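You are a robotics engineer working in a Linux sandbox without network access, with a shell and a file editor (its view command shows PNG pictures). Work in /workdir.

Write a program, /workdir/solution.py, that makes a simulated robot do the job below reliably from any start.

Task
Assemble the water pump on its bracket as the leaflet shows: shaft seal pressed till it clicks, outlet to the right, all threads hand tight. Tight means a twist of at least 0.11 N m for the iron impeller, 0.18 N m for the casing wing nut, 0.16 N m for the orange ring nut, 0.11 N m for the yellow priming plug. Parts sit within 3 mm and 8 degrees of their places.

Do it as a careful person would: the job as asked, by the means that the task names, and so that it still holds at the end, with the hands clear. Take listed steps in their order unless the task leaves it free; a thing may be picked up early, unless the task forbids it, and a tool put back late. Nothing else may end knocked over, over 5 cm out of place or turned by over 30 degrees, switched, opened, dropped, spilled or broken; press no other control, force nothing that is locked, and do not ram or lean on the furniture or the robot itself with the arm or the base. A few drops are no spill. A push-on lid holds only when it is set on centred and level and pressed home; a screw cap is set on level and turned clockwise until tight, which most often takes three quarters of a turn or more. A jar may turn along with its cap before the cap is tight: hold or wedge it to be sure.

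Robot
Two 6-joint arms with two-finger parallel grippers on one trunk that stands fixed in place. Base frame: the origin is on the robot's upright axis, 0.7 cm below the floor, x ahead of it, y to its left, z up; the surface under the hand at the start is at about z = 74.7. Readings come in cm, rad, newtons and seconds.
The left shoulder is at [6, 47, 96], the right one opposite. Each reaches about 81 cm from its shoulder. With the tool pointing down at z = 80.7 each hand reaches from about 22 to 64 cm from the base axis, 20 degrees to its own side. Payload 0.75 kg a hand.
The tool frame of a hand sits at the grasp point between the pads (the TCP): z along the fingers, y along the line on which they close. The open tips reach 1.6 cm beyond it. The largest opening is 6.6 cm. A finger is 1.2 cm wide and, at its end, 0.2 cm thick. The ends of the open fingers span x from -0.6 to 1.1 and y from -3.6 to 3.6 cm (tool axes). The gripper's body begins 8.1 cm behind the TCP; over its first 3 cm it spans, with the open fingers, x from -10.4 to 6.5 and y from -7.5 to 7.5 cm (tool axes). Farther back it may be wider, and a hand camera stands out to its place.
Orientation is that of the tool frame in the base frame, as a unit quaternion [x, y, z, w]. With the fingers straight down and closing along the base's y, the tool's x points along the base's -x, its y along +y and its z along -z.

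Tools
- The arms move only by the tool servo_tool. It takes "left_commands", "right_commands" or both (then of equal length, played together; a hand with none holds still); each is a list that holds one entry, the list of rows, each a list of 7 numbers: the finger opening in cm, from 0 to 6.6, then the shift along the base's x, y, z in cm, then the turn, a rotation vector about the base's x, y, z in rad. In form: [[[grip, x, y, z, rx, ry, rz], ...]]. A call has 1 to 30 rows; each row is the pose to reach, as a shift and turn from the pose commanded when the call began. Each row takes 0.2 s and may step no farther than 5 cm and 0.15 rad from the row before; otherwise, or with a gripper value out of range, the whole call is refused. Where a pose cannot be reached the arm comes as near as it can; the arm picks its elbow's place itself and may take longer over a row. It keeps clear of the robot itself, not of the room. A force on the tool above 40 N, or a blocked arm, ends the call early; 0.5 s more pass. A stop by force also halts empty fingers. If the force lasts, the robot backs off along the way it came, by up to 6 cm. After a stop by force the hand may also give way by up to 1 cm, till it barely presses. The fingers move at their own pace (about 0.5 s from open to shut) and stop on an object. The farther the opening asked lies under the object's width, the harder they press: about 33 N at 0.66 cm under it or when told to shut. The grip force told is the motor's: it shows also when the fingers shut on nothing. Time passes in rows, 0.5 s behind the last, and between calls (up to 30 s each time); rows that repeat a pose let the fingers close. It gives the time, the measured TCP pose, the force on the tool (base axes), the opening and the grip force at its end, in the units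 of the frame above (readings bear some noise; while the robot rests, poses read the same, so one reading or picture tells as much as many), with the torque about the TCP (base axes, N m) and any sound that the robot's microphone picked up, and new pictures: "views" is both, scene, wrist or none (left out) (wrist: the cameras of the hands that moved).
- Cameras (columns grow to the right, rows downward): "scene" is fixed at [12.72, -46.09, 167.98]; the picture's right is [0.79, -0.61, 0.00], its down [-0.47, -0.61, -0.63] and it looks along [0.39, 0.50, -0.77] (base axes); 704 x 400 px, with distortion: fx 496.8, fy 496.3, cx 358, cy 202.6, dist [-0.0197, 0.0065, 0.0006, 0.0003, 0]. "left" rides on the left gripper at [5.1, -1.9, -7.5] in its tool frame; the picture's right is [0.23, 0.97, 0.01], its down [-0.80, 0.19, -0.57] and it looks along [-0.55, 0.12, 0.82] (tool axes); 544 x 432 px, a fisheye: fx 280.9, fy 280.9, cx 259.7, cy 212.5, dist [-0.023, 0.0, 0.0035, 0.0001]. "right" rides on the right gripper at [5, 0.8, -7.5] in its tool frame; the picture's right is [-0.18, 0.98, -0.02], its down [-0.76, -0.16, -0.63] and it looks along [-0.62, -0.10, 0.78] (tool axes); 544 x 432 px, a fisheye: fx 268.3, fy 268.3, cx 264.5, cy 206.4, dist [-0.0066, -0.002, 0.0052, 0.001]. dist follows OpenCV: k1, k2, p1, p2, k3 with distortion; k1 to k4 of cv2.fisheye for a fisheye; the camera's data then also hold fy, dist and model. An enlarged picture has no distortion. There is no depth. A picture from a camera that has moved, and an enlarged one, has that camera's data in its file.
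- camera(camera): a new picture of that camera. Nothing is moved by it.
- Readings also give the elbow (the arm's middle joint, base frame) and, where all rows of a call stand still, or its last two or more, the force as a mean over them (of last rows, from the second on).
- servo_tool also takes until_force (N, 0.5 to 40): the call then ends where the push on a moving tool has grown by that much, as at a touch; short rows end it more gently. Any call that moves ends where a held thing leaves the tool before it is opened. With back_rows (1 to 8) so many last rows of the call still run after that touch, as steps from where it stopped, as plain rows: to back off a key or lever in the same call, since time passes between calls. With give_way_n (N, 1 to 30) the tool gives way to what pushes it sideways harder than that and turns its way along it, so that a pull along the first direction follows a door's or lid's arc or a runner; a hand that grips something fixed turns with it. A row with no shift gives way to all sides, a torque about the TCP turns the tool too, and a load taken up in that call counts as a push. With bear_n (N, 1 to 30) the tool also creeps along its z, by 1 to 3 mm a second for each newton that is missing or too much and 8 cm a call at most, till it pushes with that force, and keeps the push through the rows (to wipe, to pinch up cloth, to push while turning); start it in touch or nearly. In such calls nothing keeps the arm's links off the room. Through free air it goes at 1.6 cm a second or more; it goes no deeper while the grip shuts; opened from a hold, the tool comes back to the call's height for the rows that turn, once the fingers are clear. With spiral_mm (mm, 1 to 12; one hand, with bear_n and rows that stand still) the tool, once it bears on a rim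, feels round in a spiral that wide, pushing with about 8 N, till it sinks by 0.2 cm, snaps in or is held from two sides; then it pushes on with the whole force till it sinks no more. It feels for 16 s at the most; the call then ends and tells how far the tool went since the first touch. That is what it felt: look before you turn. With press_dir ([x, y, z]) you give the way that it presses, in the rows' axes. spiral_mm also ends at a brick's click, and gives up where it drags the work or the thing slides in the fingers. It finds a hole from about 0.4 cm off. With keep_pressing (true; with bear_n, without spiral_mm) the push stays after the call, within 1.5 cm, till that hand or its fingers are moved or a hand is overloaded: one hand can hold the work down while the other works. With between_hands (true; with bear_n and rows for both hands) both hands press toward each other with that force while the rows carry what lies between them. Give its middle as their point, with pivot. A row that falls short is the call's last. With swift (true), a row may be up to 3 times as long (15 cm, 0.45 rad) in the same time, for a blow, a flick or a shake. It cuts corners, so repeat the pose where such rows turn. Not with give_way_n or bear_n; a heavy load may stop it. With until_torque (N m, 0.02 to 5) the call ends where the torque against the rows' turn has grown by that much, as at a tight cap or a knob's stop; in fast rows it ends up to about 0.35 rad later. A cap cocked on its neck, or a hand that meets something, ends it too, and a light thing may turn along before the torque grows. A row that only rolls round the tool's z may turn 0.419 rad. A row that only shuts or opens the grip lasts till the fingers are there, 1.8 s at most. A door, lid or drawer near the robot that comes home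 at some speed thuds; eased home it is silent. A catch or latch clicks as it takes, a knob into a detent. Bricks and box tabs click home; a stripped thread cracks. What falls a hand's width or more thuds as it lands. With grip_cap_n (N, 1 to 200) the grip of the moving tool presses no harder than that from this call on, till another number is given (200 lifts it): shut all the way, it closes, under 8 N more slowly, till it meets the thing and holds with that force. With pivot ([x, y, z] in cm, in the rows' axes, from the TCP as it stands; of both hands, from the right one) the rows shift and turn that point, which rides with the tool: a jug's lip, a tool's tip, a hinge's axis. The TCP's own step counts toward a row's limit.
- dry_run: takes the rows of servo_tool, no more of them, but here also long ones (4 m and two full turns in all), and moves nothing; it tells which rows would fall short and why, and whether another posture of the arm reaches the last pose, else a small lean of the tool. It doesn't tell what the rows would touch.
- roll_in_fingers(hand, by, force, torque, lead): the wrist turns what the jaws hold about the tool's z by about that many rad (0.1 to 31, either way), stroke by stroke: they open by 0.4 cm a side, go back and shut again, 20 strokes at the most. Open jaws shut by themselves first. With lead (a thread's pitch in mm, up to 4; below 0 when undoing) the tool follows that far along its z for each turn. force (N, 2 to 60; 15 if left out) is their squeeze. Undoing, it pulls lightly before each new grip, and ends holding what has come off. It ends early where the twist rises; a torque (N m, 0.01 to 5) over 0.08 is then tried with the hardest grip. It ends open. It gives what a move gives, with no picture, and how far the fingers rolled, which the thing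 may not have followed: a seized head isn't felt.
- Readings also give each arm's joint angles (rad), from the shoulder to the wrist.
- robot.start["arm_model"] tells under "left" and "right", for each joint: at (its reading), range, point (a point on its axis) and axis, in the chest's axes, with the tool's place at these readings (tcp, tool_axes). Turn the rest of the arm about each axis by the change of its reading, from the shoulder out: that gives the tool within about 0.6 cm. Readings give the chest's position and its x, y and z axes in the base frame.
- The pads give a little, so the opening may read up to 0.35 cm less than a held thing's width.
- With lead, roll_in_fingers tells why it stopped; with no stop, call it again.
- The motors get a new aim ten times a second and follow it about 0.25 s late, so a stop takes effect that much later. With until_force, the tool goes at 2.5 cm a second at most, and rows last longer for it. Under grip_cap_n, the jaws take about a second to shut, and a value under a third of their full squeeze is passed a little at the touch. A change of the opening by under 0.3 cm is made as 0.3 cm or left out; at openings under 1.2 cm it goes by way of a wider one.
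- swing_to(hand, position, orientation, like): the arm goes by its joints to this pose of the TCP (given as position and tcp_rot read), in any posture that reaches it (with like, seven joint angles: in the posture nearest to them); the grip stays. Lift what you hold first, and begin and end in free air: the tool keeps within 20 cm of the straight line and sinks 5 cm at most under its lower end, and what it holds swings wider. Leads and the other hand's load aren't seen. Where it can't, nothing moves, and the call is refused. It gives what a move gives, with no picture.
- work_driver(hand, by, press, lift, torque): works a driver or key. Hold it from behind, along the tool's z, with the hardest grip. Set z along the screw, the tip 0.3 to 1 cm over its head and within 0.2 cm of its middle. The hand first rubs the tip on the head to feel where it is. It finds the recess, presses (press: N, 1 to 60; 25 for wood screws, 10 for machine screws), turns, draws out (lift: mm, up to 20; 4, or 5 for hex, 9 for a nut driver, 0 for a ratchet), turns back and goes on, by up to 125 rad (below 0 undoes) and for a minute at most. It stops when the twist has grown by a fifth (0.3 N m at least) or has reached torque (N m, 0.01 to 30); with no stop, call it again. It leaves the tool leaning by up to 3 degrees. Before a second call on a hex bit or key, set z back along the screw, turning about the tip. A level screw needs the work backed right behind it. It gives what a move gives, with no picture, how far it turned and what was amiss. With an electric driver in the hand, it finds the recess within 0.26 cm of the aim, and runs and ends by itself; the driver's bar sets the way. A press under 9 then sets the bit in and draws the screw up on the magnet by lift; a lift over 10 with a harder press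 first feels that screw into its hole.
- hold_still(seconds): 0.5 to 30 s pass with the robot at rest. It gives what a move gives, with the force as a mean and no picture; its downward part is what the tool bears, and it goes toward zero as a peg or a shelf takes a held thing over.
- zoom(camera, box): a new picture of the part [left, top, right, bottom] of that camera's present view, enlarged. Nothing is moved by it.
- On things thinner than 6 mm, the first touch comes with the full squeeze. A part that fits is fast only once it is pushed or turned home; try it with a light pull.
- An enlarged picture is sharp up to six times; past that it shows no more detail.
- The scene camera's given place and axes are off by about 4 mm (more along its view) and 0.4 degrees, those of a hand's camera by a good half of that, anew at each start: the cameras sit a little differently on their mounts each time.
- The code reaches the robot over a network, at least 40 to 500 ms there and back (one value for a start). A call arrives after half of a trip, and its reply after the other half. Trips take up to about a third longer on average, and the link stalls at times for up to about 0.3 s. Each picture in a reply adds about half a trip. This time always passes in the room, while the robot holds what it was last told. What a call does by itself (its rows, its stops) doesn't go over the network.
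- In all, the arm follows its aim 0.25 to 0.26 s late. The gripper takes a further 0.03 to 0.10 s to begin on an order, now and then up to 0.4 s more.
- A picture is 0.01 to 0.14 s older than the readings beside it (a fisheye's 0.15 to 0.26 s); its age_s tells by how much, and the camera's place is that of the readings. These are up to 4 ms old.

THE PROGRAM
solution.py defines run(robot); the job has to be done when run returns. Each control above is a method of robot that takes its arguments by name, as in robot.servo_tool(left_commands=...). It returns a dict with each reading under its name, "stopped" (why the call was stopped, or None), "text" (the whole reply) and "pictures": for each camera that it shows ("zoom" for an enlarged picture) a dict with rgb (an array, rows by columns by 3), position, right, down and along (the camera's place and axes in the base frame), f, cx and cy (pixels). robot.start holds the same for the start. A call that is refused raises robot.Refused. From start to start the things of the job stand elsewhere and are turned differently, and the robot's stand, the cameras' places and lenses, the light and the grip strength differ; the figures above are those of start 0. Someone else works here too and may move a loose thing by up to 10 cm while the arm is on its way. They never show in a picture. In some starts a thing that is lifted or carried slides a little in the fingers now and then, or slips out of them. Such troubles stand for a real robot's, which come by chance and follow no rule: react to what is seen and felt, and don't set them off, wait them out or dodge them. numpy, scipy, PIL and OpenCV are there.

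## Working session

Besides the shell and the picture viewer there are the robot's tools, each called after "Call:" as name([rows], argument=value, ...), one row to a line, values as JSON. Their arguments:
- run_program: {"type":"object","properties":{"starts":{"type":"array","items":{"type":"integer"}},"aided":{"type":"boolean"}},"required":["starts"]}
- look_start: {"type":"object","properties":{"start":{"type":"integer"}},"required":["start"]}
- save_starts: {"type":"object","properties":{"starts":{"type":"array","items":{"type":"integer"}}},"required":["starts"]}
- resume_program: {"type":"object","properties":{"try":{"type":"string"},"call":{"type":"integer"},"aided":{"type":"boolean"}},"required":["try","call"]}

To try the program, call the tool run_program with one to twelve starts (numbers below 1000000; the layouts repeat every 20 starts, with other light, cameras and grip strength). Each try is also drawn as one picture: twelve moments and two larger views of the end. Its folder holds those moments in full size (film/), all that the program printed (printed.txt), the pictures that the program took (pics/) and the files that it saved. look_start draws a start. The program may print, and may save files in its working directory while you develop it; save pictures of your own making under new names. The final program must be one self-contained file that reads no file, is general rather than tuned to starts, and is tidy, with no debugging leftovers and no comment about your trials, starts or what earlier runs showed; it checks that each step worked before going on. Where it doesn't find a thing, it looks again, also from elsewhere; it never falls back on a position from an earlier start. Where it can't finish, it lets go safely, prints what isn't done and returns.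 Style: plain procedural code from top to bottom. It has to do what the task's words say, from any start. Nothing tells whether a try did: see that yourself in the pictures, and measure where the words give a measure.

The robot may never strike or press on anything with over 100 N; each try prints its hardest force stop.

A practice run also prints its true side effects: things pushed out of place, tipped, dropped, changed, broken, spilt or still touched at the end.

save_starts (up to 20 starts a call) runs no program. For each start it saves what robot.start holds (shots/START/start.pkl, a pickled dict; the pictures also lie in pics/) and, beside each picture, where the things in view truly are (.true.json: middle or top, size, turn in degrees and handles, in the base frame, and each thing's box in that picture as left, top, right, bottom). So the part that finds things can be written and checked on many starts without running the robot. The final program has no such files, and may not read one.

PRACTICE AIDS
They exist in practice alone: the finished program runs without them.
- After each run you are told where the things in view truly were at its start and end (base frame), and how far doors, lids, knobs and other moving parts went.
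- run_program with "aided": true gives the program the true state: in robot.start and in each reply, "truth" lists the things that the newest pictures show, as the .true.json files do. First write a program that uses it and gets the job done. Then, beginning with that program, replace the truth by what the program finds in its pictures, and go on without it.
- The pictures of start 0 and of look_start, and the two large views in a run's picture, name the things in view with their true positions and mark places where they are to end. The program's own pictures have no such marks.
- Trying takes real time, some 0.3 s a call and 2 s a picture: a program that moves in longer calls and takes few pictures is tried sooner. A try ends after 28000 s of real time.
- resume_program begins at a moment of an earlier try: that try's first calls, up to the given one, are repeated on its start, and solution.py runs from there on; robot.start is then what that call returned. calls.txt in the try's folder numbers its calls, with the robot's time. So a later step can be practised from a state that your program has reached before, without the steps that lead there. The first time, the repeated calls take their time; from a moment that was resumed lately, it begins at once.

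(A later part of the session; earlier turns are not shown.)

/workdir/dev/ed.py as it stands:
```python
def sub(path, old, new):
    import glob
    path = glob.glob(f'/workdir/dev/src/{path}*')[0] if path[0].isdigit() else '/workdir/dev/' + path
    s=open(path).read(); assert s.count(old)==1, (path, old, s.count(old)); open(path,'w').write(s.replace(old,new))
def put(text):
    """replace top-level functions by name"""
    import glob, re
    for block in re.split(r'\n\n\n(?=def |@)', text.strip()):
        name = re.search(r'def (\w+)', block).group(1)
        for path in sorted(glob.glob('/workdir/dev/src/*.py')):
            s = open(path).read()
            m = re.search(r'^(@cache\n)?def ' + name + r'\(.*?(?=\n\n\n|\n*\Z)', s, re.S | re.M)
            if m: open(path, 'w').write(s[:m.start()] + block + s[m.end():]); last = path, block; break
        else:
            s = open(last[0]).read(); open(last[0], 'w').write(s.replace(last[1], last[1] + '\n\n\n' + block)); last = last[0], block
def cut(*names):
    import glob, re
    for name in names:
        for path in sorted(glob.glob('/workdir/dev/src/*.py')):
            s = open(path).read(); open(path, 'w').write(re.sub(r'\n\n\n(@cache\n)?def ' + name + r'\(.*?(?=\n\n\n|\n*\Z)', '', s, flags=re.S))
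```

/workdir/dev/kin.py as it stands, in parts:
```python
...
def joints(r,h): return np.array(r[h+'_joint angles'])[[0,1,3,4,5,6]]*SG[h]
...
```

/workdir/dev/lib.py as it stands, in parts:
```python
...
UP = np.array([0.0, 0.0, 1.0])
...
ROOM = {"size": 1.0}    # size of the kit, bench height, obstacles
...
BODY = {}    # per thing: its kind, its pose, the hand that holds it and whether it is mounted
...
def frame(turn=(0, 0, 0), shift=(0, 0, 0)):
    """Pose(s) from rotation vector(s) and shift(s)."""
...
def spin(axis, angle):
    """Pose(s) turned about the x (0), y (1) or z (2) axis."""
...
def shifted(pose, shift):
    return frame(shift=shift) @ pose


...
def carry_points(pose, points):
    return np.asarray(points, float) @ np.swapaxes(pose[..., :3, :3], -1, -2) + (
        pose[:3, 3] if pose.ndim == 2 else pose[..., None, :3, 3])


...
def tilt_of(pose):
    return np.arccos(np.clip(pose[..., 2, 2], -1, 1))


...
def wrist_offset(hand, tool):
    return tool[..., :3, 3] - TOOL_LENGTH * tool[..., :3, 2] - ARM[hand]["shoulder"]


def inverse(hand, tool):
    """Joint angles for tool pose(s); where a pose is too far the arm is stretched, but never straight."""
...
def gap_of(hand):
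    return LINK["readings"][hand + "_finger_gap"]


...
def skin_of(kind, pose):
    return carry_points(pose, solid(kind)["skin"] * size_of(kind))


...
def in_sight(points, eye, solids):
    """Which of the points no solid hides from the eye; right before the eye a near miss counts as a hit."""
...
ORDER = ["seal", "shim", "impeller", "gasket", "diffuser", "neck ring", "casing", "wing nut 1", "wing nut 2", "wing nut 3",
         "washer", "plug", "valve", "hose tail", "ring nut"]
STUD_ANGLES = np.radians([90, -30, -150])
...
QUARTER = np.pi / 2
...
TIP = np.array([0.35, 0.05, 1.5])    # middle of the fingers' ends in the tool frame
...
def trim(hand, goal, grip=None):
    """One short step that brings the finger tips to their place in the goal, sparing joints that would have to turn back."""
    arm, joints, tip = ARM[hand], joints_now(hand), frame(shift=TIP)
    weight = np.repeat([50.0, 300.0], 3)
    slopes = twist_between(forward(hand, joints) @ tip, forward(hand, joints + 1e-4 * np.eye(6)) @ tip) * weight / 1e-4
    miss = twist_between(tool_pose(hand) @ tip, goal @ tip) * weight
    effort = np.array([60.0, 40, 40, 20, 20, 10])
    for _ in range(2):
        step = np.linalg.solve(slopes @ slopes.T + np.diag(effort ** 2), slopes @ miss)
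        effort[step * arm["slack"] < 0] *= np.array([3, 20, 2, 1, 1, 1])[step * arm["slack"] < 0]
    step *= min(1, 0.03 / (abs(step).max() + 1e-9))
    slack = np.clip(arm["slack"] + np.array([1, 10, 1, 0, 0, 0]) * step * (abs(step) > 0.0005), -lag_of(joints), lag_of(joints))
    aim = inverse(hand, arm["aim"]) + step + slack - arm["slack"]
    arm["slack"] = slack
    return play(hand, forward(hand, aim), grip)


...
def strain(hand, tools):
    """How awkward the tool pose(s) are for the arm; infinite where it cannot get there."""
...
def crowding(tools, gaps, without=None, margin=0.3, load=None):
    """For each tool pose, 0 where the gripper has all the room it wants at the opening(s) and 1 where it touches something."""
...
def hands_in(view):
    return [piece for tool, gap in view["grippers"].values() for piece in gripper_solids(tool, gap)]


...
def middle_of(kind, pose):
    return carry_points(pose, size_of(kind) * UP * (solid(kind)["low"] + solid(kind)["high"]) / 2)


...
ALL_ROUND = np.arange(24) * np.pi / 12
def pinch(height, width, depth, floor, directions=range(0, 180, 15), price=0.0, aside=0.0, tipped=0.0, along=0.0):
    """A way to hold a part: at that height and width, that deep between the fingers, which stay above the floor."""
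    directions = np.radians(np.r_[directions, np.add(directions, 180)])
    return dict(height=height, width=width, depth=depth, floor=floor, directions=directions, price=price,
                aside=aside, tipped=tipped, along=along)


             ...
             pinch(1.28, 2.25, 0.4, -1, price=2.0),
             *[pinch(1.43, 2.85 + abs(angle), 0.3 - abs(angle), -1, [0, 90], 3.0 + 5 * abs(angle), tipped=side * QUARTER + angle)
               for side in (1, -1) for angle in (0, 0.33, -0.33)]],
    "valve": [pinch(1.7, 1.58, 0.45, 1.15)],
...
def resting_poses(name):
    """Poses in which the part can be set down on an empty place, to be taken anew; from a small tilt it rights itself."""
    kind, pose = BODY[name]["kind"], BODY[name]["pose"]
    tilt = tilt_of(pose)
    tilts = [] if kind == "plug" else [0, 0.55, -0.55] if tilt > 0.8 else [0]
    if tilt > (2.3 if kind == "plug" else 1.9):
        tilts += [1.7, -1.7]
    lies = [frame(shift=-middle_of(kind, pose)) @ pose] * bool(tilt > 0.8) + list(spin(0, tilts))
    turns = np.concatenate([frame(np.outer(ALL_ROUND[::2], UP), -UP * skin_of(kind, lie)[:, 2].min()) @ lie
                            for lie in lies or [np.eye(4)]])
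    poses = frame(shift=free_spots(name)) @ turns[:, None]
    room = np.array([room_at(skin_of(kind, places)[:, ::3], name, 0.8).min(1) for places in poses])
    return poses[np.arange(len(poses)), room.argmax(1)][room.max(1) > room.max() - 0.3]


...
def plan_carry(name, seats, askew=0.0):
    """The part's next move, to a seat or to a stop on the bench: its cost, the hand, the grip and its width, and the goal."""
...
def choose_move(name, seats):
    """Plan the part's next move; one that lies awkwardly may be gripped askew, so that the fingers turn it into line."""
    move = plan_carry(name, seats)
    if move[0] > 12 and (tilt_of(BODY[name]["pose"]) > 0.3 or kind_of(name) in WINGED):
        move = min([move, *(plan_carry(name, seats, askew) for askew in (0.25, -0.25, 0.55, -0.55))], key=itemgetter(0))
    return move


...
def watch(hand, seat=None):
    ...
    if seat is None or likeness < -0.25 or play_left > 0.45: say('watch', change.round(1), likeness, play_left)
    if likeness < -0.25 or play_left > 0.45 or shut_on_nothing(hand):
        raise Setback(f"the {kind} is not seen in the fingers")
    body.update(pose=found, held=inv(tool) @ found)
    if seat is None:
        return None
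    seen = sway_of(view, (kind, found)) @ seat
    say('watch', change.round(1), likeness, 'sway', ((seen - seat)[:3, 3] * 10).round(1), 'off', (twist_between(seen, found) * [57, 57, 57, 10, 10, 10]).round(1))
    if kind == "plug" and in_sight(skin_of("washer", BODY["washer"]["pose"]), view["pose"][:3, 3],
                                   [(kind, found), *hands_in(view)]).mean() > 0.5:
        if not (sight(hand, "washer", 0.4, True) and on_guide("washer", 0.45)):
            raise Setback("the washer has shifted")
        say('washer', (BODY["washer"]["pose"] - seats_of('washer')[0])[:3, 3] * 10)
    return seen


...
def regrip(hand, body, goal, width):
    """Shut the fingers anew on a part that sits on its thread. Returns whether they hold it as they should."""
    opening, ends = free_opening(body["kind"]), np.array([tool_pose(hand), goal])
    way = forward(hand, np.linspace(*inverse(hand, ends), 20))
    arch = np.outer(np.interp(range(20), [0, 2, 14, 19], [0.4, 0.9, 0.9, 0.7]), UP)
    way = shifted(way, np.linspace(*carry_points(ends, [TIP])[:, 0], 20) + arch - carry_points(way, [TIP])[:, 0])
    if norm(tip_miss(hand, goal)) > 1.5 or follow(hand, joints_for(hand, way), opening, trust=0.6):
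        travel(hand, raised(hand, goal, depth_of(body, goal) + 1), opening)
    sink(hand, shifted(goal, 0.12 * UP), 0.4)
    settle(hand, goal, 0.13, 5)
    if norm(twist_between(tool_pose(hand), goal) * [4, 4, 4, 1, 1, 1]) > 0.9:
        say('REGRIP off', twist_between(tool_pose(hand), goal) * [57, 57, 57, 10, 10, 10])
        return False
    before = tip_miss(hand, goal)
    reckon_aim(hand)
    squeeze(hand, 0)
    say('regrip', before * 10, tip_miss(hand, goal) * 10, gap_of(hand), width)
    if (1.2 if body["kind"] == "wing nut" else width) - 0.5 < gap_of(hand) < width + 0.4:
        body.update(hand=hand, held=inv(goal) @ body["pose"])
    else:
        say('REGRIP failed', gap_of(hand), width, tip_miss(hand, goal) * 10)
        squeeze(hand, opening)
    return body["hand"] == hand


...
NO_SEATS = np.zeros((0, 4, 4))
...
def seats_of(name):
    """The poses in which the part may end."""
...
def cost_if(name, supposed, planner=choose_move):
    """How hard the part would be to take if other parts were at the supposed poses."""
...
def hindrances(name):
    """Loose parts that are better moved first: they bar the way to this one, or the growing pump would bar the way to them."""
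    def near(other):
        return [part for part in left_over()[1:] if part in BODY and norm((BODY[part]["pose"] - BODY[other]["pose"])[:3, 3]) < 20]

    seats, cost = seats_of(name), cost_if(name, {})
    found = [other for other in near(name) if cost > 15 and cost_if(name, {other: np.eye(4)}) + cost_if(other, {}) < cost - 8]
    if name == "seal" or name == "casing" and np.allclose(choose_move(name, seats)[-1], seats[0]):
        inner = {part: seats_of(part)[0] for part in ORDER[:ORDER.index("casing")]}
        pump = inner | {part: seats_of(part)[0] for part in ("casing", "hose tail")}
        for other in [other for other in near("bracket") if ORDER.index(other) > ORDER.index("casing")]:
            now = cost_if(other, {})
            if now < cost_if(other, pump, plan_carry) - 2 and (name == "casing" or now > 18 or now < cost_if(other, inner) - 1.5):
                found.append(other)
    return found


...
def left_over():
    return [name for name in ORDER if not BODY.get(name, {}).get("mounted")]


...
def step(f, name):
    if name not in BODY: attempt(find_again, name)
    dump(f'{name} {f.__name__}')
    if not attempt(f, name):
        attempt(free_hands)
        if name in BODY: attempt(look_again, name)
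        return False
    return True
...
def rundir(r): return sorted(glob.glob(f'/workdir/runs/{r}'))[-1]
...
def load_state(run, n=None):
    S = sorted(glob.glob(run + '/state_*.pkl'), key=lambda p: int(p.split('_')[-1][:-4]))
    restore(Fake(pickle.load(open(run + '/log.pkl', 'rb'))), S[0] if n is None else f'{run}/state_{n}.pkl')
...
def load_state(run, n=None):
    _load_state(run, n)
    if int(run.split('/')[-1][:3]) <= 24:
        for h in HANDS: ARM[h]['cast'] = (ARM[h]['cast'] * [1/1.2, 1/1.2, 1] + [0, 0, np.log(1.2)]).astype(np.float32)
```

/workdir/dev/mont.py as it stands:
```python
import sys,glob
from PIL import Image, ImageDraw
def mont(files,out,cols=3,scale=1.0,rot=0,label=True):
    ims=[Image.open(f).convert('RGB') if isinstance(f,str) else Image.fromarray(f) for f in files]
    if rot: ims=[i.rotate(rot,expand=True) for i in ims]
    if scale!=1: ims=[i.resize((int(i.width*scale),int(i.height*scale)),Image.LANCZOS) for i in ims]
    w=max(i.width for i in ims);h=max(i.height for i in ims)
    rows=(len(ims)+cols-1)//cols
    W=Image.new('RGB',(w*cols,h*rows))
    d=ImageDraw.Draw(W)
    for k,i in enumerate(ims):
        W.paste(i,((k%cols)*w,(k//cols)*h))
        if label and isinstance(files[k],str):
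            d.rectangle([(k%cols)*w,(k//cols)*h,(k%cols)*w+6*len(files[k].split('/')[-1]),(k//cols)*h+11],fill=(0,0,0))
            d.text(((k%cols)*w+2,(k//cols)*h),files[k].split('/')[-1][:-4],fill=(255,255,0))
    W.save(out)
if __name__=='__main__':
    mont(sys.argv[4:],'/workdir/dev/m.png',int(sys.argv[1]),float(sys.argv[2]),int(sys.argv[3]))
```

View /workdir/dev/m.png

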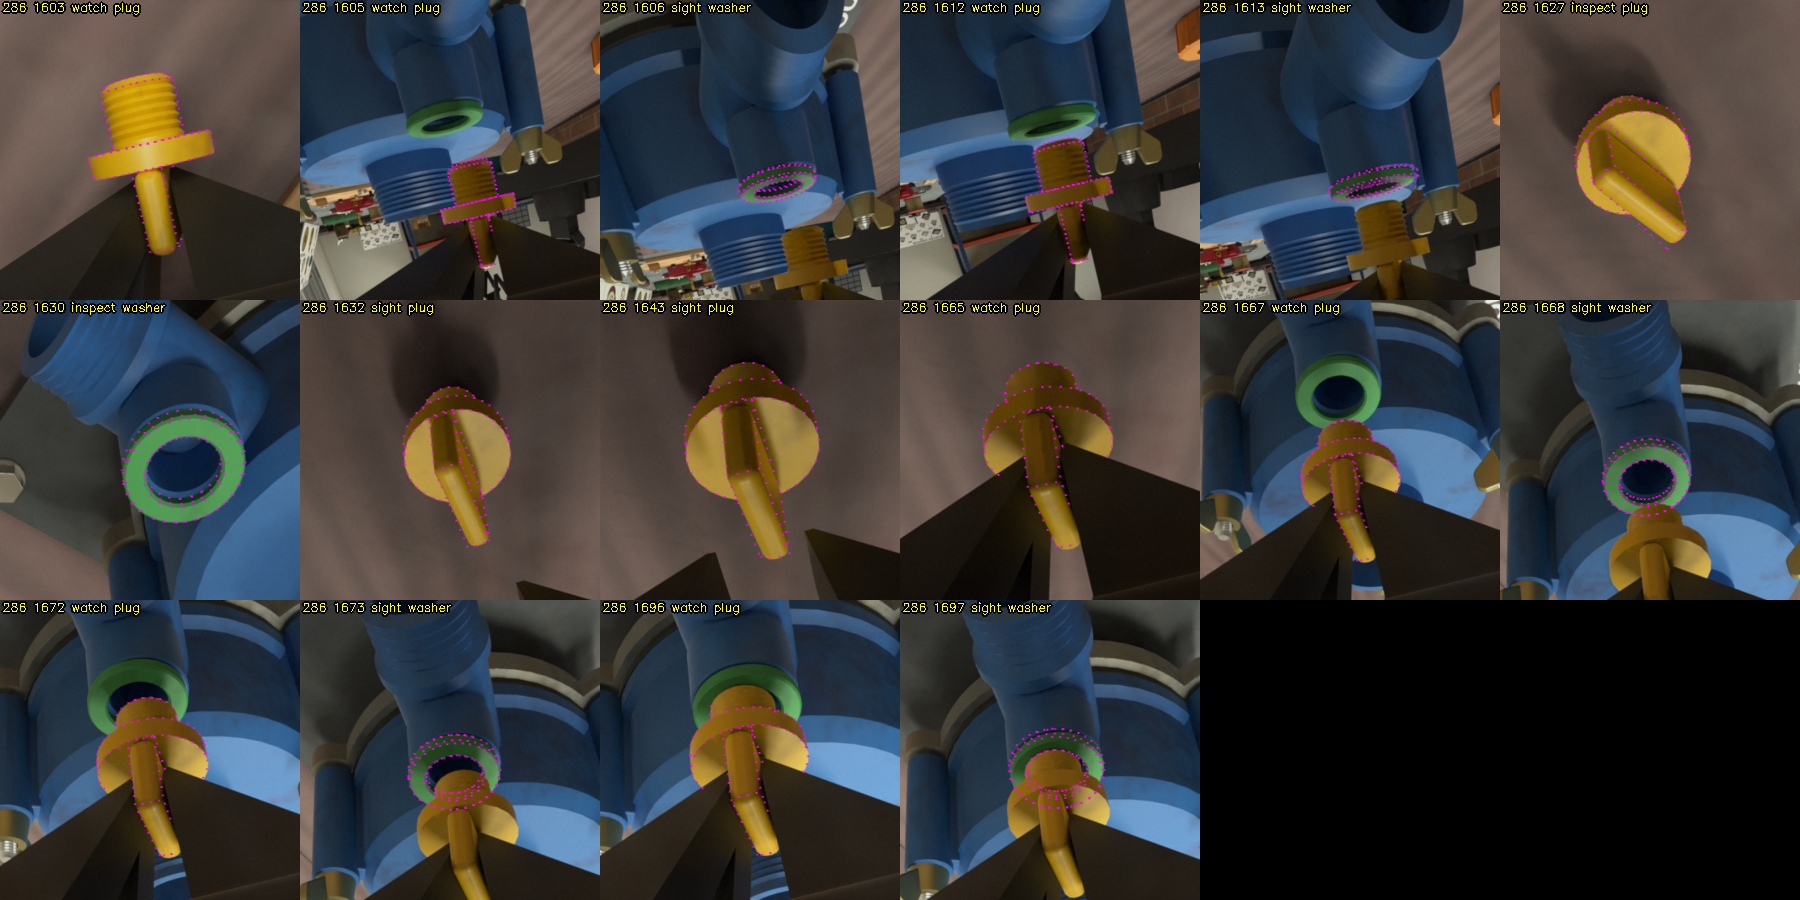

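```bash
cd /workdir/dev; cp -r src src_035; cat > t3.py <<'E'
from ed import *
sub('40', '''    tilts = [] if kind == "plug" else [0, 0.55, -0.55] if tilt > 0.8 else [0]
    if tilt > (2.3 if kind == "plug" else 1.9):
        tilts += [1.7, -1.7]
    lies = [frame(shift=-middle_of(kind, pose)) @ pose] * bool(tilt > 0.8) + list(spin(0, tilts))
    turns = np.concatenate([frame(np.outer(ALL_ROUND[::2], UP), -UP * skin_of(kind, lie)[:, 2].min()) @ lie
                            for lie in lies or [np.eye(4)]])
''', '''    aslant, upside_down = (1.1, 2.3) if kind == "plug" else (0.55, 1.9)
    lies = [np.eye(4)]
    if tilt_of(pose) > 0.8:
        lies += [frame(shift=-middle_of(kind, pose)) @ pose, spin(0, aslant), spin(0, -aslant)]
    if tilt_of(pose) > upside_down:
        lies += [spin(0, 1.7), spin(0, -1.7)]
    turns = np.concatenate([frame(np.outer(ALL_ROUND[::2], UP), -UP * skin_of(kind, lie)[:, 2].min()) @ lie for lie in lies])
''')
sub('40', '''    tilt = tilt_of(pose)
    aslant''', '''    aslant''')
sub('40', '''             *[pinch(1.43, 2.85 + abs(angle), 0.3 - abs(angle), -1, [0, 90], 3.0 + 5 * abs(angle), tipped=side * QUARTER + angle)
               for side in (1, -1) for angle in (0, 0.33, -0.33)]],''', '''             *[pinch(1.43, 2.85 + abs(angle), depth, -1, [0, 90], 3.0 + 5 * abs(angle), tipped=side * QUARTER + angle)
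               for side in (1, -1) for angle, depth in ((0, 0.3), (0.33, 0), (-0.33, 0), (0.43, -0.3), (-0.43, -0.3))]],''')
sub('60', '''            now = cost_if(other, {})
            if now < cost_if(other, pump, plan_carry) - 2 and (name == "casing" or now > 18 or now < cost_if(other, inner) - 1.5):
''', '''            now, later = cost_if(other, {}), cost_if(other, pump, plan_carry)
            if 18 < now < later + 1 or now < later - 2 and (name == "casing" or now < cost_if(other, inner) - 1.5):
''')
sub('20', '''    step *= min(1, 0.03 / (abs(step).max() + 1e-9))
''', '''    step[4] = max(step[4], min(0.05 - joints[4], 0))    # the wrist must not get straight
    step *= min(1, 0.03 / (abs(step).max() + 1e-9))
''')
sub('45', '''    if kind == "plug" and in_sight(skin_of("washer", BODY["washer"]["pose"]), view["pose"][:3, 3],
                                   [(kind, found), *hands_in(view)]).mean() > 0.5:
''', '''    if kind == "plug" and (found - seen)[2, 3] > 1.25 and in_sight(
            skin_of("washer", BODY["washer"]["pose"]), view["pose"][:3, 3], [(kind, found), *hands_in(view)]).mean() > 0.5:
''')
sub('50', '''    if (1.2 if body["kind"] == "wing nut" else width) - 0.5 < gap_of(hand) < width + 0.4:''', '''    if (0.95 if body["kind"] == "wing nut" else width - 0.5) < gap_of(hand) < width + 0.4:''')
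E
python3 t3.py; ./b e10; cat > t.py <<'E'
from lib import *
import time
for r in ('035_start297','029_start277','026_start217'):
    load_state(rundir(r), 193)
    print(r, 'plug', BODY['plug']['pose'][:3,3], BODY['plug']['pose'][:3,2], ROOM['bench'], ROOM['size'])
    for a in (0,.25,-.25):
        c,h,g,w,goal=plan_carry('plug', NO_SEATS, a); tool=BODY['plug']['pose']@g
        print(a, round(c,1), h, round(w,2), tool[:3,2], tool[:3,1], strain(h,tool).round(1), crowding(tool[None], w+.8, 'plug'), carry_points(g,TIP), np.degrees(tilt_of(goal)))
    t=time.time(); print(hindrances('seal'), time.time()-t)
run=rundir('035_start281')
for st in (1583,1614,1771):
    load_state(run, st)
    for k in range(4):
        t=time.time(); c,h,g,w,goal=choose_move('plug', seats_of('plug')); print('>>',st,k,round(c,1),np.degrees(tilt_of(goal)),goal[:3,3],time.time()-t)
        if goal[2,3]>ROOM['bench']+4: break
        BODY['plug']['pose']=goal
E
python3 t.py
```

```text
035_start297 plug [62.37 -1.   75.55] [0.43 0.9  0.  ] 74.58550719329847 0.9696777076651171
0 26.7 left 3.18 [ 0.48 -0.58 -0.65] [ 0.42  0.81 -0.41] 4.5 [0.49] [-0.21  0.19  1.48] 89.85336193981819
0.25 49.4 left 3.68 [ 0.61 -0.42 -0.68] [0.59 0.81 0.03] 4.5 [1.3] [-0.22  0.21  1.42] 63.02535746439056
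-0.25 54.1 left 3.26 [ 0.58 -0.49 -0.65] [0.64 0.77 0.  ] 5.4 [1.38] [ 0.21 -0.21  1.33] 89.85336193981819
[] 4.101674795150757
029_start277 plug [62.45 -0.93 75.52] [0.43 0.9  0.  ] 74.61146134679093 0.9688383036374524
0 26.2 left 3.08 [ 0.56 -0.52 -0.65] [ 0.42  0.85 -0.32] 4.8 [0.93] [ 0.   -0.    1.39] 63.02535746439056
0.25 44.6 left 3.58 [ 0.67 -0.39 -0.63] [0.51 0.86 0.01] 4.8 [1.25] [-0.    0.    1.39] 63.02535746439056
-0.25 51.8 left 3.26 [ 0.58 -0.49 -0.65] [0.64 0.76 0.  ] 5.4 [1.34] [ 0.2  -0.22  1.33] 89.82020887384726
[] 4.045979261398315
026_start217 plug [62.32 -1.01 75.62] [0.43 0.9  0.  ] 74.61669895252555 0.968072361421428
0 19.7 left 3.08 [ 0.52 -0.52 -0.68] [ 0.43  0.84 -0.32] 5.0 [0.64] [0.   0.   1.39] 89.72000371264956
0.25 44.5 left 3.68 [ 0.59 -0.4  -0.71] [0.59 0.81 0.03] 4.9 [1.21] [-0.23  0.2   1.42] 89.72000371264956
-0.25 54.9 left 3.58 [ 0.44 -0.71 -0.55] [0.86 0.52 0.03] 4.6 [1.39] [ 0.   -0.    1.39] 63.02535746439056
[] 4.307113170623779
plan plug 0.00 ('right', False, array([35., 23.]), np.float64(2.2)) 11.29 checks 240
>> 1583 0 11.3 63.02535746439056 [29.   -4.5  74.78] 1.66318678855896
plan plug 0.00 ('right', True, array([29., 34.]), np.float64(2.1)) 4.46 checks 204
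>> 1583 1 4.5 8.537736462515939e-07 [49.73  2.2  81.22] 1.5049400329589844
plan plug 0.00 ('right', False, array([35., 23.]), np.float64(2.1)) 9.73 checks 190
>> 1614 0 9.7 63.02535746439056 [29.   -4.5  74.78] 1.5701055526733398
plan plug 0.00 ('right', True, array([29., 34.]), np.float64(2.1)) 3.43 checks 204
>> 1614 1 3.4 8.537736462515939e-07 [49.73  2.2  81.22] 1.5520613193511963
plan plug 0.00 ('right', False, array([13., 46.]), np.float64(2.1)) 11.97 checks 239
>> 1771 0 12.0 63.02535746439056 [29.   -4.5  74.78] 1.7946183681488037
plan plug 0.00 ('left', True, array([29., 34.]), np.float64(2.1)) 4.20 checks 204
>> 1771 1 4.2 8.537736462515939e-07 [49.73  2.2  81.22] 1.6110873222351074
```

```bash
cd /workdir/dev; cat > t.py <<'E'
from lib import *
import time
for r in ('035_start297','029_start277','026_start217'):
    load_state(rundir(r), 193)
    inner = {part: seats_of(part)[0] for part in ORDER[:ORDER.index("casing")]}
    pump = inner | {part: seats_of(part)[0] for part in ("casing", "hose tail")}
    print(cost_if('plug', {}), cost_if('plug', pump, plan_carry), cost_if('plug', {}, plan_carry))
    for a in (.55,-.55):
        c,h,g,w,goal=plan_carry('plug', NO_SEATS, a); tool=BODY['plug']['pose']@g
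        print(a, round(c,1), h, round(w,2), tool[:3,2], tool[:3,1], strain(h,tool).round(1), crowding(tool[None], w+.8, 'plug'), carry_points(g,TIP), np.degrees(tilt_of(goal)))
E
python3 t.py; grep -n -A16 "^def hindrances" lib.py
```

```text
26.68434804102395 16.811265591259946 26.68434804102395
0.55 97.9 right 4.28 [ 0.7   0.39 -0.6 ] [-0.51  0.86 -0.02] 4.7 [1.94] [-0.19  0.13  1.19] 89.85336193981819
-0.55 52.6 left 4.28 [ 0.61 -0.41 -0.67] [ 0.54  0.84 -0.02] 4.5 [1.27] [-0.22  0.2   1.42] 89.85336193981819
26.173715151506045 16.99732773007121 26.173715151506045
0.55 84.6 right 4.28 [ 0.67  0.39 -0.63] [-0.51  0.86 -0.01] 5.0 [1.73] [-0.19  0.13  1.19] 89.82020887384726
-0.55 60.1 left 4.28 [ 0.65 -0.42 -0.63] [ 0.54  0.84 -0.01] 4.4 [1.38] [-0.19  0.22  1.42] 89.82020887384726
19.661070338893452 16.58542061327231 19.661070338893452
0.55 98.3 right 4.28 [ 0.7   0.39 -0.6 ] [-0.51  0.86 -0.02] 4.6 [1.95] [-0.19  0.13  1.19] 89.72000371264956
-0.55 40.2 left 4.28 [ 0.59 -0.4  -0.7 ] [ 0.54  0.84 -0.02] 4.9 [1.06] [-0.22  0.19  1.42] 89.72000371264956
2061:def hindrances(name):
2062-    """Loose parts that are better moved first: they bar the way to this one, or the growing pump would bar the way to them."""
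2063-    def near(other):
2064-        return [part for part in left_over()[1:] if part in BODY and norm((BODY[part]["pose"] - BODY[other]["pose"])[:3, 3]) < 20]
2065-
2066-    seats, cost = seats_of(name), cost_if(name, {})
2067-    found = [other for other in near(name) if cost > 15 and cost_if(name, {other: np.eye(4)}) + cost_if(other, {}) < cost - 8]
2068-    if name == "seal" or name == "casing" and np.allclose(choose_move(name, seats)[-1], seats[0]):
2069-        inner = {part: seats_of(part)[0] for part in ORDER[:ORDER.index("casing")]}
2070-        pump = inner | {part: seats_of(part)[0] for part in ("casing", "hose tail")}
2071-        for other in [other for other in near("bracket") if ORDER.index(other) > ORDER.index("casing")]:
2072-            now, later = cost_if(other, {}), cost_if(other, pump, plan_carry)
2073-            if 18 < now < later + 1 or now < later - 2 and (name == "casing" or now < cost_if(other, inner) - 1.5):
2074-                found.append(other)
2075-    return found
2076-
2077-
```

```bash
cd /workdir/dev; cat > t3.py <<'E'
from ed import *
sub('60', '''        pump = inner | {part: seats_of(part)[0] for part in ("casing", "hose tail")}
''', '''        pump = {part: seats_of(part)[0] for part in ORDER[:ORDER.index("washer")] + ["hose tail"]}
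''')
E
python3 t3.py; ./b e10; cat > t.py <<'E'
from lib import *
import time
for r,st in (('035_start297',193),('035_start297',633),('035_start297',669),('035_start297',1550)):
    load_state(rundir(r), st)
    pump = {part: seats_of(part)[0] for part in ORDER[:ORDER.index("washer")] + ["hose tail"]}
    print(st, cost_if('plug', {}), cost_if('plug', pump, plan_carry), hindrances(left_over()[0]))
    for a in (0,):
        c,h,g,w,goal=plan_carry('plug', NO_SEATS, a); tool=BODY['plug']['pose']@g
        print(a, round(c,1), h, round(w,2), tool[:3,2], tool[:3,1], strain(h,tool).round(1), inverse(h,tool), norm(wrist_offset(h,tool)), crowding(shifted(tool, np.outer([0,1.2,2.5,4],UP)), w+.8, 'plug'), carry_points(g,TIP), np.degrees(tilt_of(goal)))
E
python3 t.py; ./lg 029:277 . 193-240;  ./lg 026:217 . 193-240
```

```text
193 26.68434804102395 16.950618298691577 []
0 26.7 left 3.18 [ 0.48 -0.58 -0.65] [ 0.42  0.81 -0.41] 4.5 [-0.63  1.2   0.76 -0.52  0.39  0.08] 58.16884466217016 [0.49 0.24 0.53 0.65] [-0.21  0.19  1.48] 89.85336193981819
plan casing 0.00 ('left', False, array([17., 17.]), np.float64(3.9)) 4.76 checks 75
633 16.811265591259946 16.950618298691577 []
0 16.8 left 3.18 [ 0.48 -0.58 -0.65] [ 0.42  0.81 -0.41] 4.5 [-0.63  1.2   0.76 -0.52  0.39  0.08] 58.16884466217016 [0.49 0.24 0.53 0.65] [-0.21  0.19  1.48] 63.02535746439056
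plan casing 0.00 ('right', True, array([34., 34.]), np.float64(3.9)) 1.31 checks 71
669 17.883466853596047 16.950618298691577 []
0 17.9 left 3.18 [ 0.48 -0.58 -0.65] [ 0.42  0.81 -0.41] 4.5 [-0.63  1.2   0.76 -0.52  0.39  0.08] 58.16884466217016 [0.49 0.24 0.53 0.65] [-0.21  0.19  1.48] 89.85336193981819
1550 16.950632329819573 16.950618298691577 []
0 17.0 left 3.18 [ 0.48 -0.58 -0.65] [ 0.42  0.81 -0.41] 4.5 [-0.63  1.2   0.76 -0.52  0.39  0.08] 58.16884466217016 [0.59 0.52 0.54 0.65] [-0.21  0.19  1.48] 63.02535746439056
== 029_start277
193 inspect wing nut 3 [64.8 -9. .03] tilt .18 .22
193 STATE plug carry
196 sight plug [.07 -.6 1.77 -1.17 -.65 1.19] .17
200 sight plug [-.33 -.34 .22 .13 .13 .11] .17
221 !! (left hand): F 40 N 
221 at grip [-2.1 -.2 -2.69] -.10
222 gap 2.81 3.08 30.00
224 watch [2.4 -2.5 -2. -1.9 .3 .7] .14 .03
238 inspect plug [27.84 -9.91 .86] tilt 89.74 .24
238 STATE seal mount
238 plan seal .00 ('right', True, ([28., 29.]), (2.4)) 1.76 
== 026_start217
193 inspect wing nut 3 [64.75 -9.07 .08] tilt .31 .19
193 STATE plug carry
196 sight plug [-1.89 -3.7 1.23 -.91 -.62 -.1 ] .19
200 sight plug [-.37 -2.04 .48 .11 -.29 1.3 ] .15
215 at grip [-5.44 -5.55 -8.84] 15.50
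216 gap 1.66 3.08 33.00
218 watch [13.7 -21.1 -5.5 -5.6 -3.3 -3.2] .01 -.02
228 inspect plug [27.55 -10.13 .87] tilt 89.57 .20
228 STATE seal mount
228 plan seal .00 ('right', True, ([28., 29.]), (2.4)) 2.11 
231 sight seal [-.62 -.59 0 1.56 .72 -1.57] .07
237 sight seal [-.07 .26 0 -1.03 -.33 3.12] .03
```

```bash
cd /workdir/dev; cat > t3.py <<'E'
from ed import *
sub('60', '''if 18 < now < later + 1 or''', '''if 12 < now < later + 1.5 or''')
E
python3 t3.py; cat src/35_find.py src/38_search.py; cat e10.py
```

```text
# ---------------------------------------------------------------- finding things on the bench

CELL = 0.15
MAP_X, MAP_Y = 18 + CELL * np.arange(468), -66 + CELL * np.arange(852)


# per kind: its colour as tone() gives it, its circles as radius and height, and the tilts at which it can lie (degrees)
LOOKS = {
    "bracket": ((0, 0, 0), [(5.5, 3.2), (4.2, 3.5)], [], 0.5),
    "casing": ((-0.3, 0.38, -0.37), [(4.9, 3.7), (1.58, 6.73)], [30, 100, 150], 0.55),
    "diffuser": ((0.01, -0.02, 0.22), [(4.1, 3.1), (1.19, 4.97)], [20, 90, 147], 0.5),
    "gasket": ((0.05, -0.06, -0.55), [(4.6, 0.2), (5.2, 0.2)], [8], 0.55),
    "impeller": ((0.02, 0.02, -0.47), [(3.35, 0.3), (0.88, 2.5)], [15, 155], 0.57),
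    "ring nut": ((0.27, -0.29, -0.05), [(2.55, 2), (1.27, 2.1)], [180, 15, 90], 0.55),
    "neck ring": ((0.38, -0.08, -0.27), [(1.6, 0.55), (2.22, 0.55)], [15], 0.6),
    "hose tail": ((-0.01, 0.04, -0.16), [(1.97, 0.3), (0.85, 4.38), (1.15, 4.3)], [180, 20, 100], 0.6),
    "valve": ((0.05, -0.05, -0.67), [(1.98, 1), (0.75, 2.2)], [180, 20, 50, 135], 0.6),
    "washer": ((-0.18, -0.26, 0.08), [(0.68, 0.2), (1.1, 0.2)], [25, 82], 0.6),
    "seal": ((0.05, -0.03, -0.68), [(1.22, 1.16), (0.62, 1.16)], [180, 25, 90], 0.58),
    "plug": ((0.12, -0.51, -0.02), [(1.1, 1.1)], [90, 63, 120, 180], 0.4),
    "shim": ((0.11, -0.34, 0), [(1.115, 0.15), (0.615, 0.15)], [25], 0.56),
    "wing nut": ((0.09, -0.2, -0.42), [(0.6, 0.8), (0.315, 0.87)], [180, 36, 98, 118], 0.43),
}


def tone(view, rgb):
    """Red and blue against green, and brightness, as logarithms and against the colour of the bracket."""
    paler = rgb + np.float32(8) + np.float32(0.2) * rgb.max(-1, keepdims=True, initial=0)
    return np.log(paler) @ np.float32([[1, 0, 0], [-1, -1, 1], [0, 1, 0]]) - ARM[view["camera"]]["cast"]


def laid_flat(view):
    """The picture laid onto the bench and weighted: its edges' direction (two channels) and strength, its tone, and 1."""
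    if "flat" in view:
        return view["flat"]
    ground = np.stack(np.broadcast_arrays(MAP_X[1::3, None], MAP_Y[1::3], ROOM["bench"]), -1)
    eye = view["pose"][:3, 3]
    free = in_sight(ground.reshape(-1, 3) + unit(eye - ground).reshape(-1, 3) * 1.8, eye, assembly()).reshape(ground.shape[:2])
    coarse = np.dstack([project(view, ground), free * np.clip(2.5 * unit(eye - ground)[..., 2] - 1.05, 0, 1)])
    columns, rows, steep = cv2.split(cv2.resize(coarse.astype(np.float32), None, fx=3, fy=3))
    flat, colour = (cv2.remap(image, columns, rows, cv2.INTER_LINEAR, borderMode=cv2.BORDER_REPLICATE)
                    for image in (softened(dict(view)), tone(view, view["rgb"])))
    dx, dy = cv2.Scharr(flat, -1, 0, 1) / 32, cv2.Scharr(flat, -1, 1, 0) / 32
    even, odd = (cv2.transform(term, np.ones((1, 3))) for term in (dx * dx - dy * dy, 2 * dx * dy))
    power = np.hypot(even, odd) + 0.05 ** 2
    weight = 100 * cv2.remap(ARM[view["camera"]]["clear"], columns, rows, cv2.INTER_NEAREST) * steep
    channels = cv2.merge([even / power, odd / power, 1 - 0.05 ** 2 / power, *cv2.split(colour), np.ones_like(power)])
    left, top, width, height = cv2.boundingRect((weight > 0).astype(np.uint8))
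    flat = np.clip(np.round(channels * weight[..., None]), -127, 127)[top:top + height + 1, left:left + width + 1]
    return view.setdefault("flat", (flat.astype(np.int8), (left, top)))


def layer_of(views, height):
    """The mean of the views' channels, each moved to where it shows things of that height over the bench."""
    total = np.zeros((len(MAP_X), len(MAP_Y), 7), np.int16)
    for view in views:
        channels, corner = laid_flat(view)
        eye = view["pose"][:3, 3] - [MAP_X[0], MAP_Y[0], ROOM["bench"]]
        share = height / eye[2]
        if share < 0.7:
            warp = np.c_[np.eye(2) * (1 - share), np.multiply(corner, 1 - share) + share * eye[1::-1] / CELL]
            total += cv2.warpAffine(channels.astype(np.int16), warp, total.shape[1::-1])
    return np.moveaxis(total / (total[..., 6:] + np.float32(20)), 2, 0).astype(np.float16)


def smoothed(channel, width):
    return cv2.GaussianBlur(channel.astype(np.float32), (0, 0), width / CELL)


def roundness(layer, radius):
    """For each cell, how well the layer's edges run round it at that radius."""
    reach = int(1.1 * radius / CELL) + 3
    x, y = np.mgrid[-reach:reach + 1, -reach:reach + 1] * CELL
    band = np.exp(-0.5 * ((np.hypot(x, y) - radius) / (0.07 + 0.015 * radius)) ** 2)
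    return np.maximum(0, sum(cv2.filter2D(channel.astype(np.float32), -1, band * wave(2 * np.arctan2(y, x)) / band.sum())
                             for channel, wave in zip(layer, (np.cos, np.sin))))


def lumpiness(layer, radius):
    """For each cell, how many more edges of mixed directions the layer has within that radius than farther out."""
    inner, outer = (smoothed(layer[2], width) - np.hypot(smoothed(layer[0], width), smoothed(layer[1], width))
                    for width in (0.5 * radius, 1.2 * radius))
    return np.maximum(0, inner - outer)


def colour_misfit(kind, tones, near=False):
    """How far the tones are from the kind's own, which shows deeper in some lights, and darker close under the hand."""
    colour = np.float32(LOOKS[kind][0]) - np.float32([0, 0, near / 3])
    spread = np.float32([0.05, 0.1 if kind in ("shim", "wing nut") else 0.07, 0.2 + 0.1 * near]) + 0.15 * abs(colour)
    hue = (colour / spread)[:2]
    depth = np.clip((tones / spread)[..., :2] @ hue / (hue @ hue + 1e-6), 0.85, 1.7 + near / 2)
    misfits = ((tones - colour * depth[..., None] ** np.float32([1, 1, 0])) / spread) ** 2
    return misfits[..., :2].sum(-1) / depth + misfits[..., 2]


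def likely_places(kind, layer_at, upright, count):
    """Where the middle of a thing of the kind may be, the likeliest place first."""
    circles, shape = np.multiply(LOOKS[kind][1], ROOM["size"]), solid(kind)
    feet = np.array([0] if kind == "bracket" else [0, 0.5, 1, 1.75])
    radius = norm(shape["high"] - shape["low"]) / 3
    if upright:
        scores = [np.prod([roundness(layer_at(round(4 * (foot + z))), r) for r, z in circles], 0) ** (1 / len(circles))
                  for foot in feet]
    else:
        scores = [lumpiness(layer_at(round(4 * (foot + 0.6 * radius))), radius) for foot in feet[:3]]
    match = np.exp(-0.5 * colour_misfit(kind, np.dstack(layer_at(round(4 * circles[0, 1]) + 1)[3:6])))
    best = np.max(scores, 0) * (0.05 + smoothed(match, radius / 2)) ** (0.3 if upright else 0.8)
    cells = np.argwhere(best == ndimage.maximum_filter(best, 15))
    middles = ROOM["bench"] + feet + shape["high"][2] / 2
    return [np.array([MAP_X[i], MAP_Y[j], middles[np.argmax([score[i, j] for score in scores])]])
            for i, j in cells[np.argsort(-best[tuple(cells.T)])[:count]]]


def views_of(point, radius, views, count=5):
    """Cuttings around the point from the views that show it best, the best one last."""
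    chosen = []
    for view in views:
        column, row = project(view, point).astype(int)
        offset = view["pose"][:3, 3] - point
        if in_picture(view, point) and ARM[view["camera"]]["clear"][row, column]:
            half = int(1.3 * radius * view["f"] / norm(offset)) + 16
            left, top = max(column - half, 0), max(row - half, 0)
            cutting = dict(view, rgb=view["rgb"][top:row + half, left:column + half], cx=view["cx"] - left, cy=view["cy"] - top)
            free = radius > 4 or in_sight(point[None], view["pose"][:3, 3], assembly())[0]
            chosen.append((free + offset[2] / norm(offset) ** 2.5, cutting))
    return [cutting for _, cutting in sorted(chosen, key=itemgetter(0))[-count:]]


def tones_at(points, views, solids):
    """The tones that the views show at those of the points which the solids leave in sight."""
    samples = [np.zeros((1, 3), np.float32)]
    for view in views:
        shown = points[in_picture(view, points)]
        shown = shown[in_sight(shown, view["pose"][:3, 3], [*solids, *hands_in(view)])]
        columns, rows = project(view, shown).round().astype(int).T
        samples.append(tone(view, view["rgb"][rows, columns]))
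    return np.vstack(samples)


def colour_of(kind, pose, views, screens=()):
    """The median tone that the views show on the solid."""
    return np.median(tones_at(skin_of(kind, pose), views, [(kind, pose), *screens]), axis=0)


def outlet_shown(pose, views, screens):
    """How many more points are blue than not where a casing at that pose has its outlet."""
    outlet = skin_of("casing", pose)[solid("casing")["skin"][:, 1] < -5.5]
    return np.sign(tones_at(outlet, views, [("casing", pose), *screens]) @ [-1, 1, 0] - 0.35).sum()


def ways_to_lie(kind, tilts, middle):
    """Poses with those tilts, in every direction that makes a difference, around the middle."""
    winged = kind in ("wing nut", "plug")
    turns = np.arange(0, np.pi, np.pi / 8) if winged else np.arange(0, 2 * np.pi, np.pi / 15) if kind == "casing" else [0]
    poses = np.vstack([
        spin(1, np.radians(tilt)) @ spin(2, turns) if tilt % 180 == 0 else
        (spin(2, np.arange(12) * np.pi / 6)[:, None] @ spin(1, np.radians(tilt)) @ spin(2, turns[::4])).reshape(-1, 4, 4)
        for tilt in tilts])
    return frame(shift=middle) @ poses @ frame(shift=-middle_of(kind, np.eye(4)))


def recognise(kind, guesses, views, reach, screens, turn=0.2, tries=2):
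    """The best pose near the guesses, and how much better than a doubtful likeness the thing there is (in shape and colour)."""
    pose, support = locate(kind, guesses, views, reach, turn, screens, tries)
    if kind == "casing":    # its three lugs fit a third of a turn off as well
        thirds = pose @ spin(2, ALL_ROUND[::8])
        pose = thirds[np.argmax(np.add([outlet_shown(third, views, screens) for third in thirds], [25, 0, 0]))]
    near = views[0].get("model") != "fisheye"
    misfit = colour_misfit(kind, colour_of(kind, pose, views, screens * near), near)
    under_bench = max(ROOM["bench"] - 0.6 - skin_of(kind, pose)[:, 2].min(), 0)
    return pose, support - LOOKS[kind][3] - 0.01 * min(misfit, 15) - 0.4 * under_bench


def raised_edges(views):
    """Points on edges above the bench: each view's edges take the height at which the other views agree most."""
    rays = []
    for number, view in enumerate(views):
        channels, corner = laid_flat(view)
        cells = np.argwhere((channels[..., 6] > 30) & (channels[..., 2] > 0.55 * channels[..., 6]))[::2]
        eye, ground = view["pose"][:3, 3] - [MAP_X[0], MAP_Y[0], ROOM["bench"]], cells + corner[::-1]
        direction = unit(channels[tuple(cells.T)][:, :2].astype(float))
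        rays.append(np.c_[ground, (eye[:2] / CELL - ground) / eye[2], direction, np.full(len(cells), number)].astype(np.float32))
    ground, slope, direction, number = np.split(np.vstack(rays), [2, 4, 6], axis=1)
    best, heights = np.full(len(ground), 0.25), np.zeros((len(ground), 1))
    for height in np.arange(0, 12, 0.35, dtype=np.float32):
        rows, columns = np.round(ground + height * slope).clip(0, [len(MAP_X) - 1, len(MAP_Y) - 1]).astype(int).T
        even, odd, share = layer_of(views, height)[[0, 1, 6]][:, rows, columns].astype(np.float32)
        seen = 0.2 * share / (1.001 - share)
        score = ((even * direction[:, 0] + odd * direction[:, 1]) * (seen + 0.2) - 0.8) / (seen + 0.5) * (1 - 0.015 * height)
        heights[score > best] = height
        best = np.maximum(best, score)
    voxel = np.array([0.45, 0.45, 0.7])
    cells = np.round(np.c_[(ground + heights * slope) * CELL, heights + 0.1] / voxel)
    cells, votes = np.unique(np.unique(np.c_[cells, number][cells[:, 2] > 0], axis=0)[:, :3], axis=0, return_counts=True)
    return cells[votes >= 3] * voxel + [MAP_X[0], MAP_Y[0], ROOM["bench"] - 0.2]


def map_obstacles():
    """Keep what stands on the bench and is no part of the kit, as columns of points."""
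    bench, points = ROOM["bench"], ROOM["edges"]
    for kind, pose in standing():
        points = points[distance_to(kind, pose, points) > (1.5 if kind in ("bracket", "casing") else 0.9)]
    points = points[KDTree(points).query(points, 4)[0][:, -1] < 1.2]
    tall = ROOM["spots"][ROOM["spots"][:, 2] > bench + 10]
    tall = tall[KDTree(tall).query(tall, 3)[0][:, -1] < 6]
    points = np.vstack([points, *(tall + 2 * step for step in np.vstack([np.eye(3), -np.eye(3)]))])
    points = np.vstack([points[points[:, 2] > bench + drop] - drop * UP for drop in np.arange(0.5, 10, 0.7)])
    ROOM["obstacles"] = KDTree(points[norm((points - BODY["bracket"]["pose"][:3, 3])[:, :2], axis=1) > 7.5])


def measure_bracket(place, overviews):
    """Set the bracket's pose and the kit's size, and bring both arms and both cameras' colours to agree on it."""
    guesses = frame(np.outer(np.arange(-1, 1.01, 0.08), UP), place * [1, 1, 0] + (ROOM["bench"] + 3.25) * UP)
    pose, support = locate("bracket", guesses, views_of(place, 10, overviews), [0.4, 0.4, 0.4])
    if support < 0.4:
        raise Setback("the bracket is not in sight")
    BODY["bracket"] = dict(kind="bracket", pose=pose, hand=None, mounted=True)
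    views = {hand: [] for hand in HANDS}
    for hand in HANDS:
        for angle in heading(hand, place) + np.array([-1.1, 0, 1.1]):
            look_at(pose[:3, 3] + 1.5 * UP, 8, [hand], np.array([-np.cos(angle), -np.sin(angle), 1.3]))
            views[hand].append(close_up(hand, pose[:3, 3] + 1.5 * UP, 8))
            overviews.append(snapshot(hand))
    for _ in range(3):
        moves, _, growths = zip(*(fit([("bracket", pose)], views[hand], [0.01, 0.01, 0.03, 0.3, 0.3, 0.3], blurs=(6, 3, 1.5, 1),
                                      growth=0.03) for hand in HANDS))
        seen = np.array(moves) @ pose
        pose = nudged(pose, twist_between(pose, seen).mean(0))
        ROOM["size"] *= 1 + np.mean(growths)
    BODY["bracket"]["pose"] = frame(UP * yaw_of(pose), pose[:3, 3])
    for hand, own in zip(HANDS, seen):
        ARM[hand]["cast"] = colour_of("bracket", own, views[hand])
        ARM[hand]["base"] = shifted(ARM[hand]["base"], (pose - own)[:3, 3])
        say(hand, 'reg', twist_between(own, BODY["bracket"]["pose"]) * [57, 57, 57, 10, 10, 10], np.array(growths) * 100)
    for view in overviews:
        view.pop("flat", None)


def radius_of(kind):
    return norm(solid(kind)["high"] - solid(kind)["low"]) / 2.4


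def usual_tilts(kind):
    return LOOKS[kind][2][:2] if kind == "plug" else [0]


def inspect(name, pose, looks=1):
    """Look closely, from up to that many sides, at what may be the part; if it is, note its pose."""
    kind, wish, tilts = kind_of(name), None, usual_tilts(kind_of(name))
    middle, radius = middle_of(kind, pose), radius_of(kind) + 1.2
    for _ in range(looks):
        guesses = [pose, *ways_to_lie(kind, tilts, middle)[:120 * (kind != "casing")]]
        view = close_up(look_at(middle, radius, wish=wish), middle, radius)
        found, likeness = recognise(kind, guesses, [view], [0.7, 0.7, 0.25], standing(name))
        say('inspect', name, found[:3, 3] - UP * ROOM['bench'], 'tilt', np.degrees(tilt_of(found)), likeness); show('inspect', view, [(kind, found)], standing(name))
        if likeness > -0.06:
            BODY[name] = dict(kind=kind, pose=found, hand=None, mounted=False)
            return
        wish, tilts = carry_points(spin(2, 2.1), view["pose"][:3, 3] - middle), sorted({*tilts, *LOOKS[kind][2]})


def kind_of(name):
    return name.rstrip(" 123")


def places_on_pump(name, views):
    """Where on the pump the part may have come to rest: on its own guide, or where the views show its colour."""
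    kind = kind_of(name)
    places = list(middle_of(kind, seats_of(name)[0]) + np.outer(np.arange(0.3, SEATS[kind].entry + 0.8, 1.1), UP))
    points = np.vstack([skin_of(*piece) for piece in assembly()]) + (0.2 + solid(kind)["high"][2] / 3) * UP
    points = points[np.min([distance_to(*piece, points) for piece in assembly()], 0) > 0.15]
    matches, sightings = np.zeros(len(points)), np.ones(len(points))
    for view in views_of(places[0], 12, views, 10):
        seen = in_picture(view, points) & in_sight(points, view["pose"][:3, 3], [*assembly(), *hands_in(view)])
        columns, rows = project(view, points[seen]).round().astype(int).T
        matches[seen] += np.exp(-0.5 * colour_misfit(kind, tone(view, view["rgb"][rows, columns])))
        sightings += seen
    for _ in range(3):
        places.append(points[np.argmax(matches / sightings)])
        matches[norm(points - places[-1], axis=1) < radius_of(kind) + 1] = 0
    return places


def search(name, views, places, thorough):
    """Go through the places where the views may show the part until a close look bears one out."""
    kind, doubtful = kind_of(name), []
    tilts = sorted({*usual_tilts(kind), *LOOKS[kind][2] * thorough})

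    def bears_out(pose, looks):
        attempt(inspect, name, pose, looks)
        if name not in BODY:
            PAST["mistakes"].append((kind, middle_of(kind, pose)))
        return name in BODY

    for place in places:
        if not (cuttings := views_of(place, radius_of(kind) + 1.5, views)):
            continue
        pose, likeness = recognise(kind, ways_to_lie(kind, tilts, place), cuttings, [1.2, 1.2, 0.7], assembly())
        middle = middle_of(kind, pose)
        likeness -= 0.05 * sum(other == kind and norm(spot - middle) < 1.5 for other, spot in PAST["mistakes"])
        if likeness > -0.06 and not taken(name, middle, thorough):
            if likeness < 0.06:
                doubtful.append((-likeness, pose))
            elif bears_out(pose, 2):
                return True
    return any(bears_out(pose, 1 + thorough) for _, pose in sorted(doubtful, key=itemgetter(0))[:3])


def taken(name, place, thorough):
    """Whether a known thing rules out that the part has its middle at that place."""
    seat = middle_of(kind_of(name), seats_of(name)[0])
    if thorough and norm(place[:2] - seat[:2]) < 1.5 and place[2] > seat[2] - 0.4:
        return False
    return any(distance_to(other, pose, place) < 0.05 if other in ("bracket", "gasket") or thorough and radius_of(other) > 3
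               else norm((place - middle_of(other, pose)) * [1, 1, 0.5]) < solid(other)["high"][0] for other, pose in standing())


def places_on_bench(name, layer_at, thorough):
    """The likeliest places for the part at which no known thing stands."""
    kind, places = kind_of(name), []
    orders = [False, True] if kind in WINGED else [True, False][:1 + thorough]
    for place in np.stack([likely_places(kind, layer_at, upright, 80) for upright in orders], 1).reshape(-1, 3):
        if all(norm(place - other) > 0.8 for other in places) and not taken(name, place, thorough):
            places.append(place)
    return places


def search_bench(names, views, around=None):
    """Look for the parts, all over or around a point: as they mostly lie, then any way. Returns whether all are found."""
    layer_at = layers_of(views)
    for thorough, count in ((False, 70), (True, 20)):
        for name in [name for name in names if name not in BODY]:
            places = places_on_bench(name, layer_at, thorough)
            if around is not None:
                places = [place for place in places if norm(place - around) < 15][:count // 3]
            search(name, views, places[:count], thorough)
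    return all(name in BODY for name in names)


def layers_of(views):
    return lru_cache(10)(lambda quarters: layer_of(views, quarters / 4))


def take_stock():
    """Calibrate both arms on pictures of the bench, then find the bracket, the parts and the obstacles."""
    park("right")
    views = survey("left") + survey("right")
    calibrate(views)
    ROOM["obstacles"] = KDTree(ROOM["spots"])
    measure_bracket(likely_places("bracket", layers_of(views), True, 1)[0], views)
    ROOM["edges"] = raised_edges(views)
    map_obstacles()
    search_bench(sorted(ORDER, key=lambda name: list(LOOKS).index(kind_of(name))), views)
    map_obstacles()
_attempt = attempt
FAILS = {}
def attempt(step, *arguments):
    try: ok = _attempt(step, *arguments)
    except Exception:
        say('Error', traceback.format_exc()); ok = False
    if not ok and step in (mount, find_again):
        name = arguments[0]; FAILS[name] = FAILS.get(name, 0) + 1
        if FAILS[name] >= 6 and name != 'casing':
            say('SETBACK SKIPPED', name); print('skipped', name); _attempt(free_hands); ORDER.remove(name)
            if name == 'washer': ORDER.remove('plug')
    return ok
def experiment(robot):
    global PATIENCE
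    PATIENCE = 5500
    _run(robot)
```

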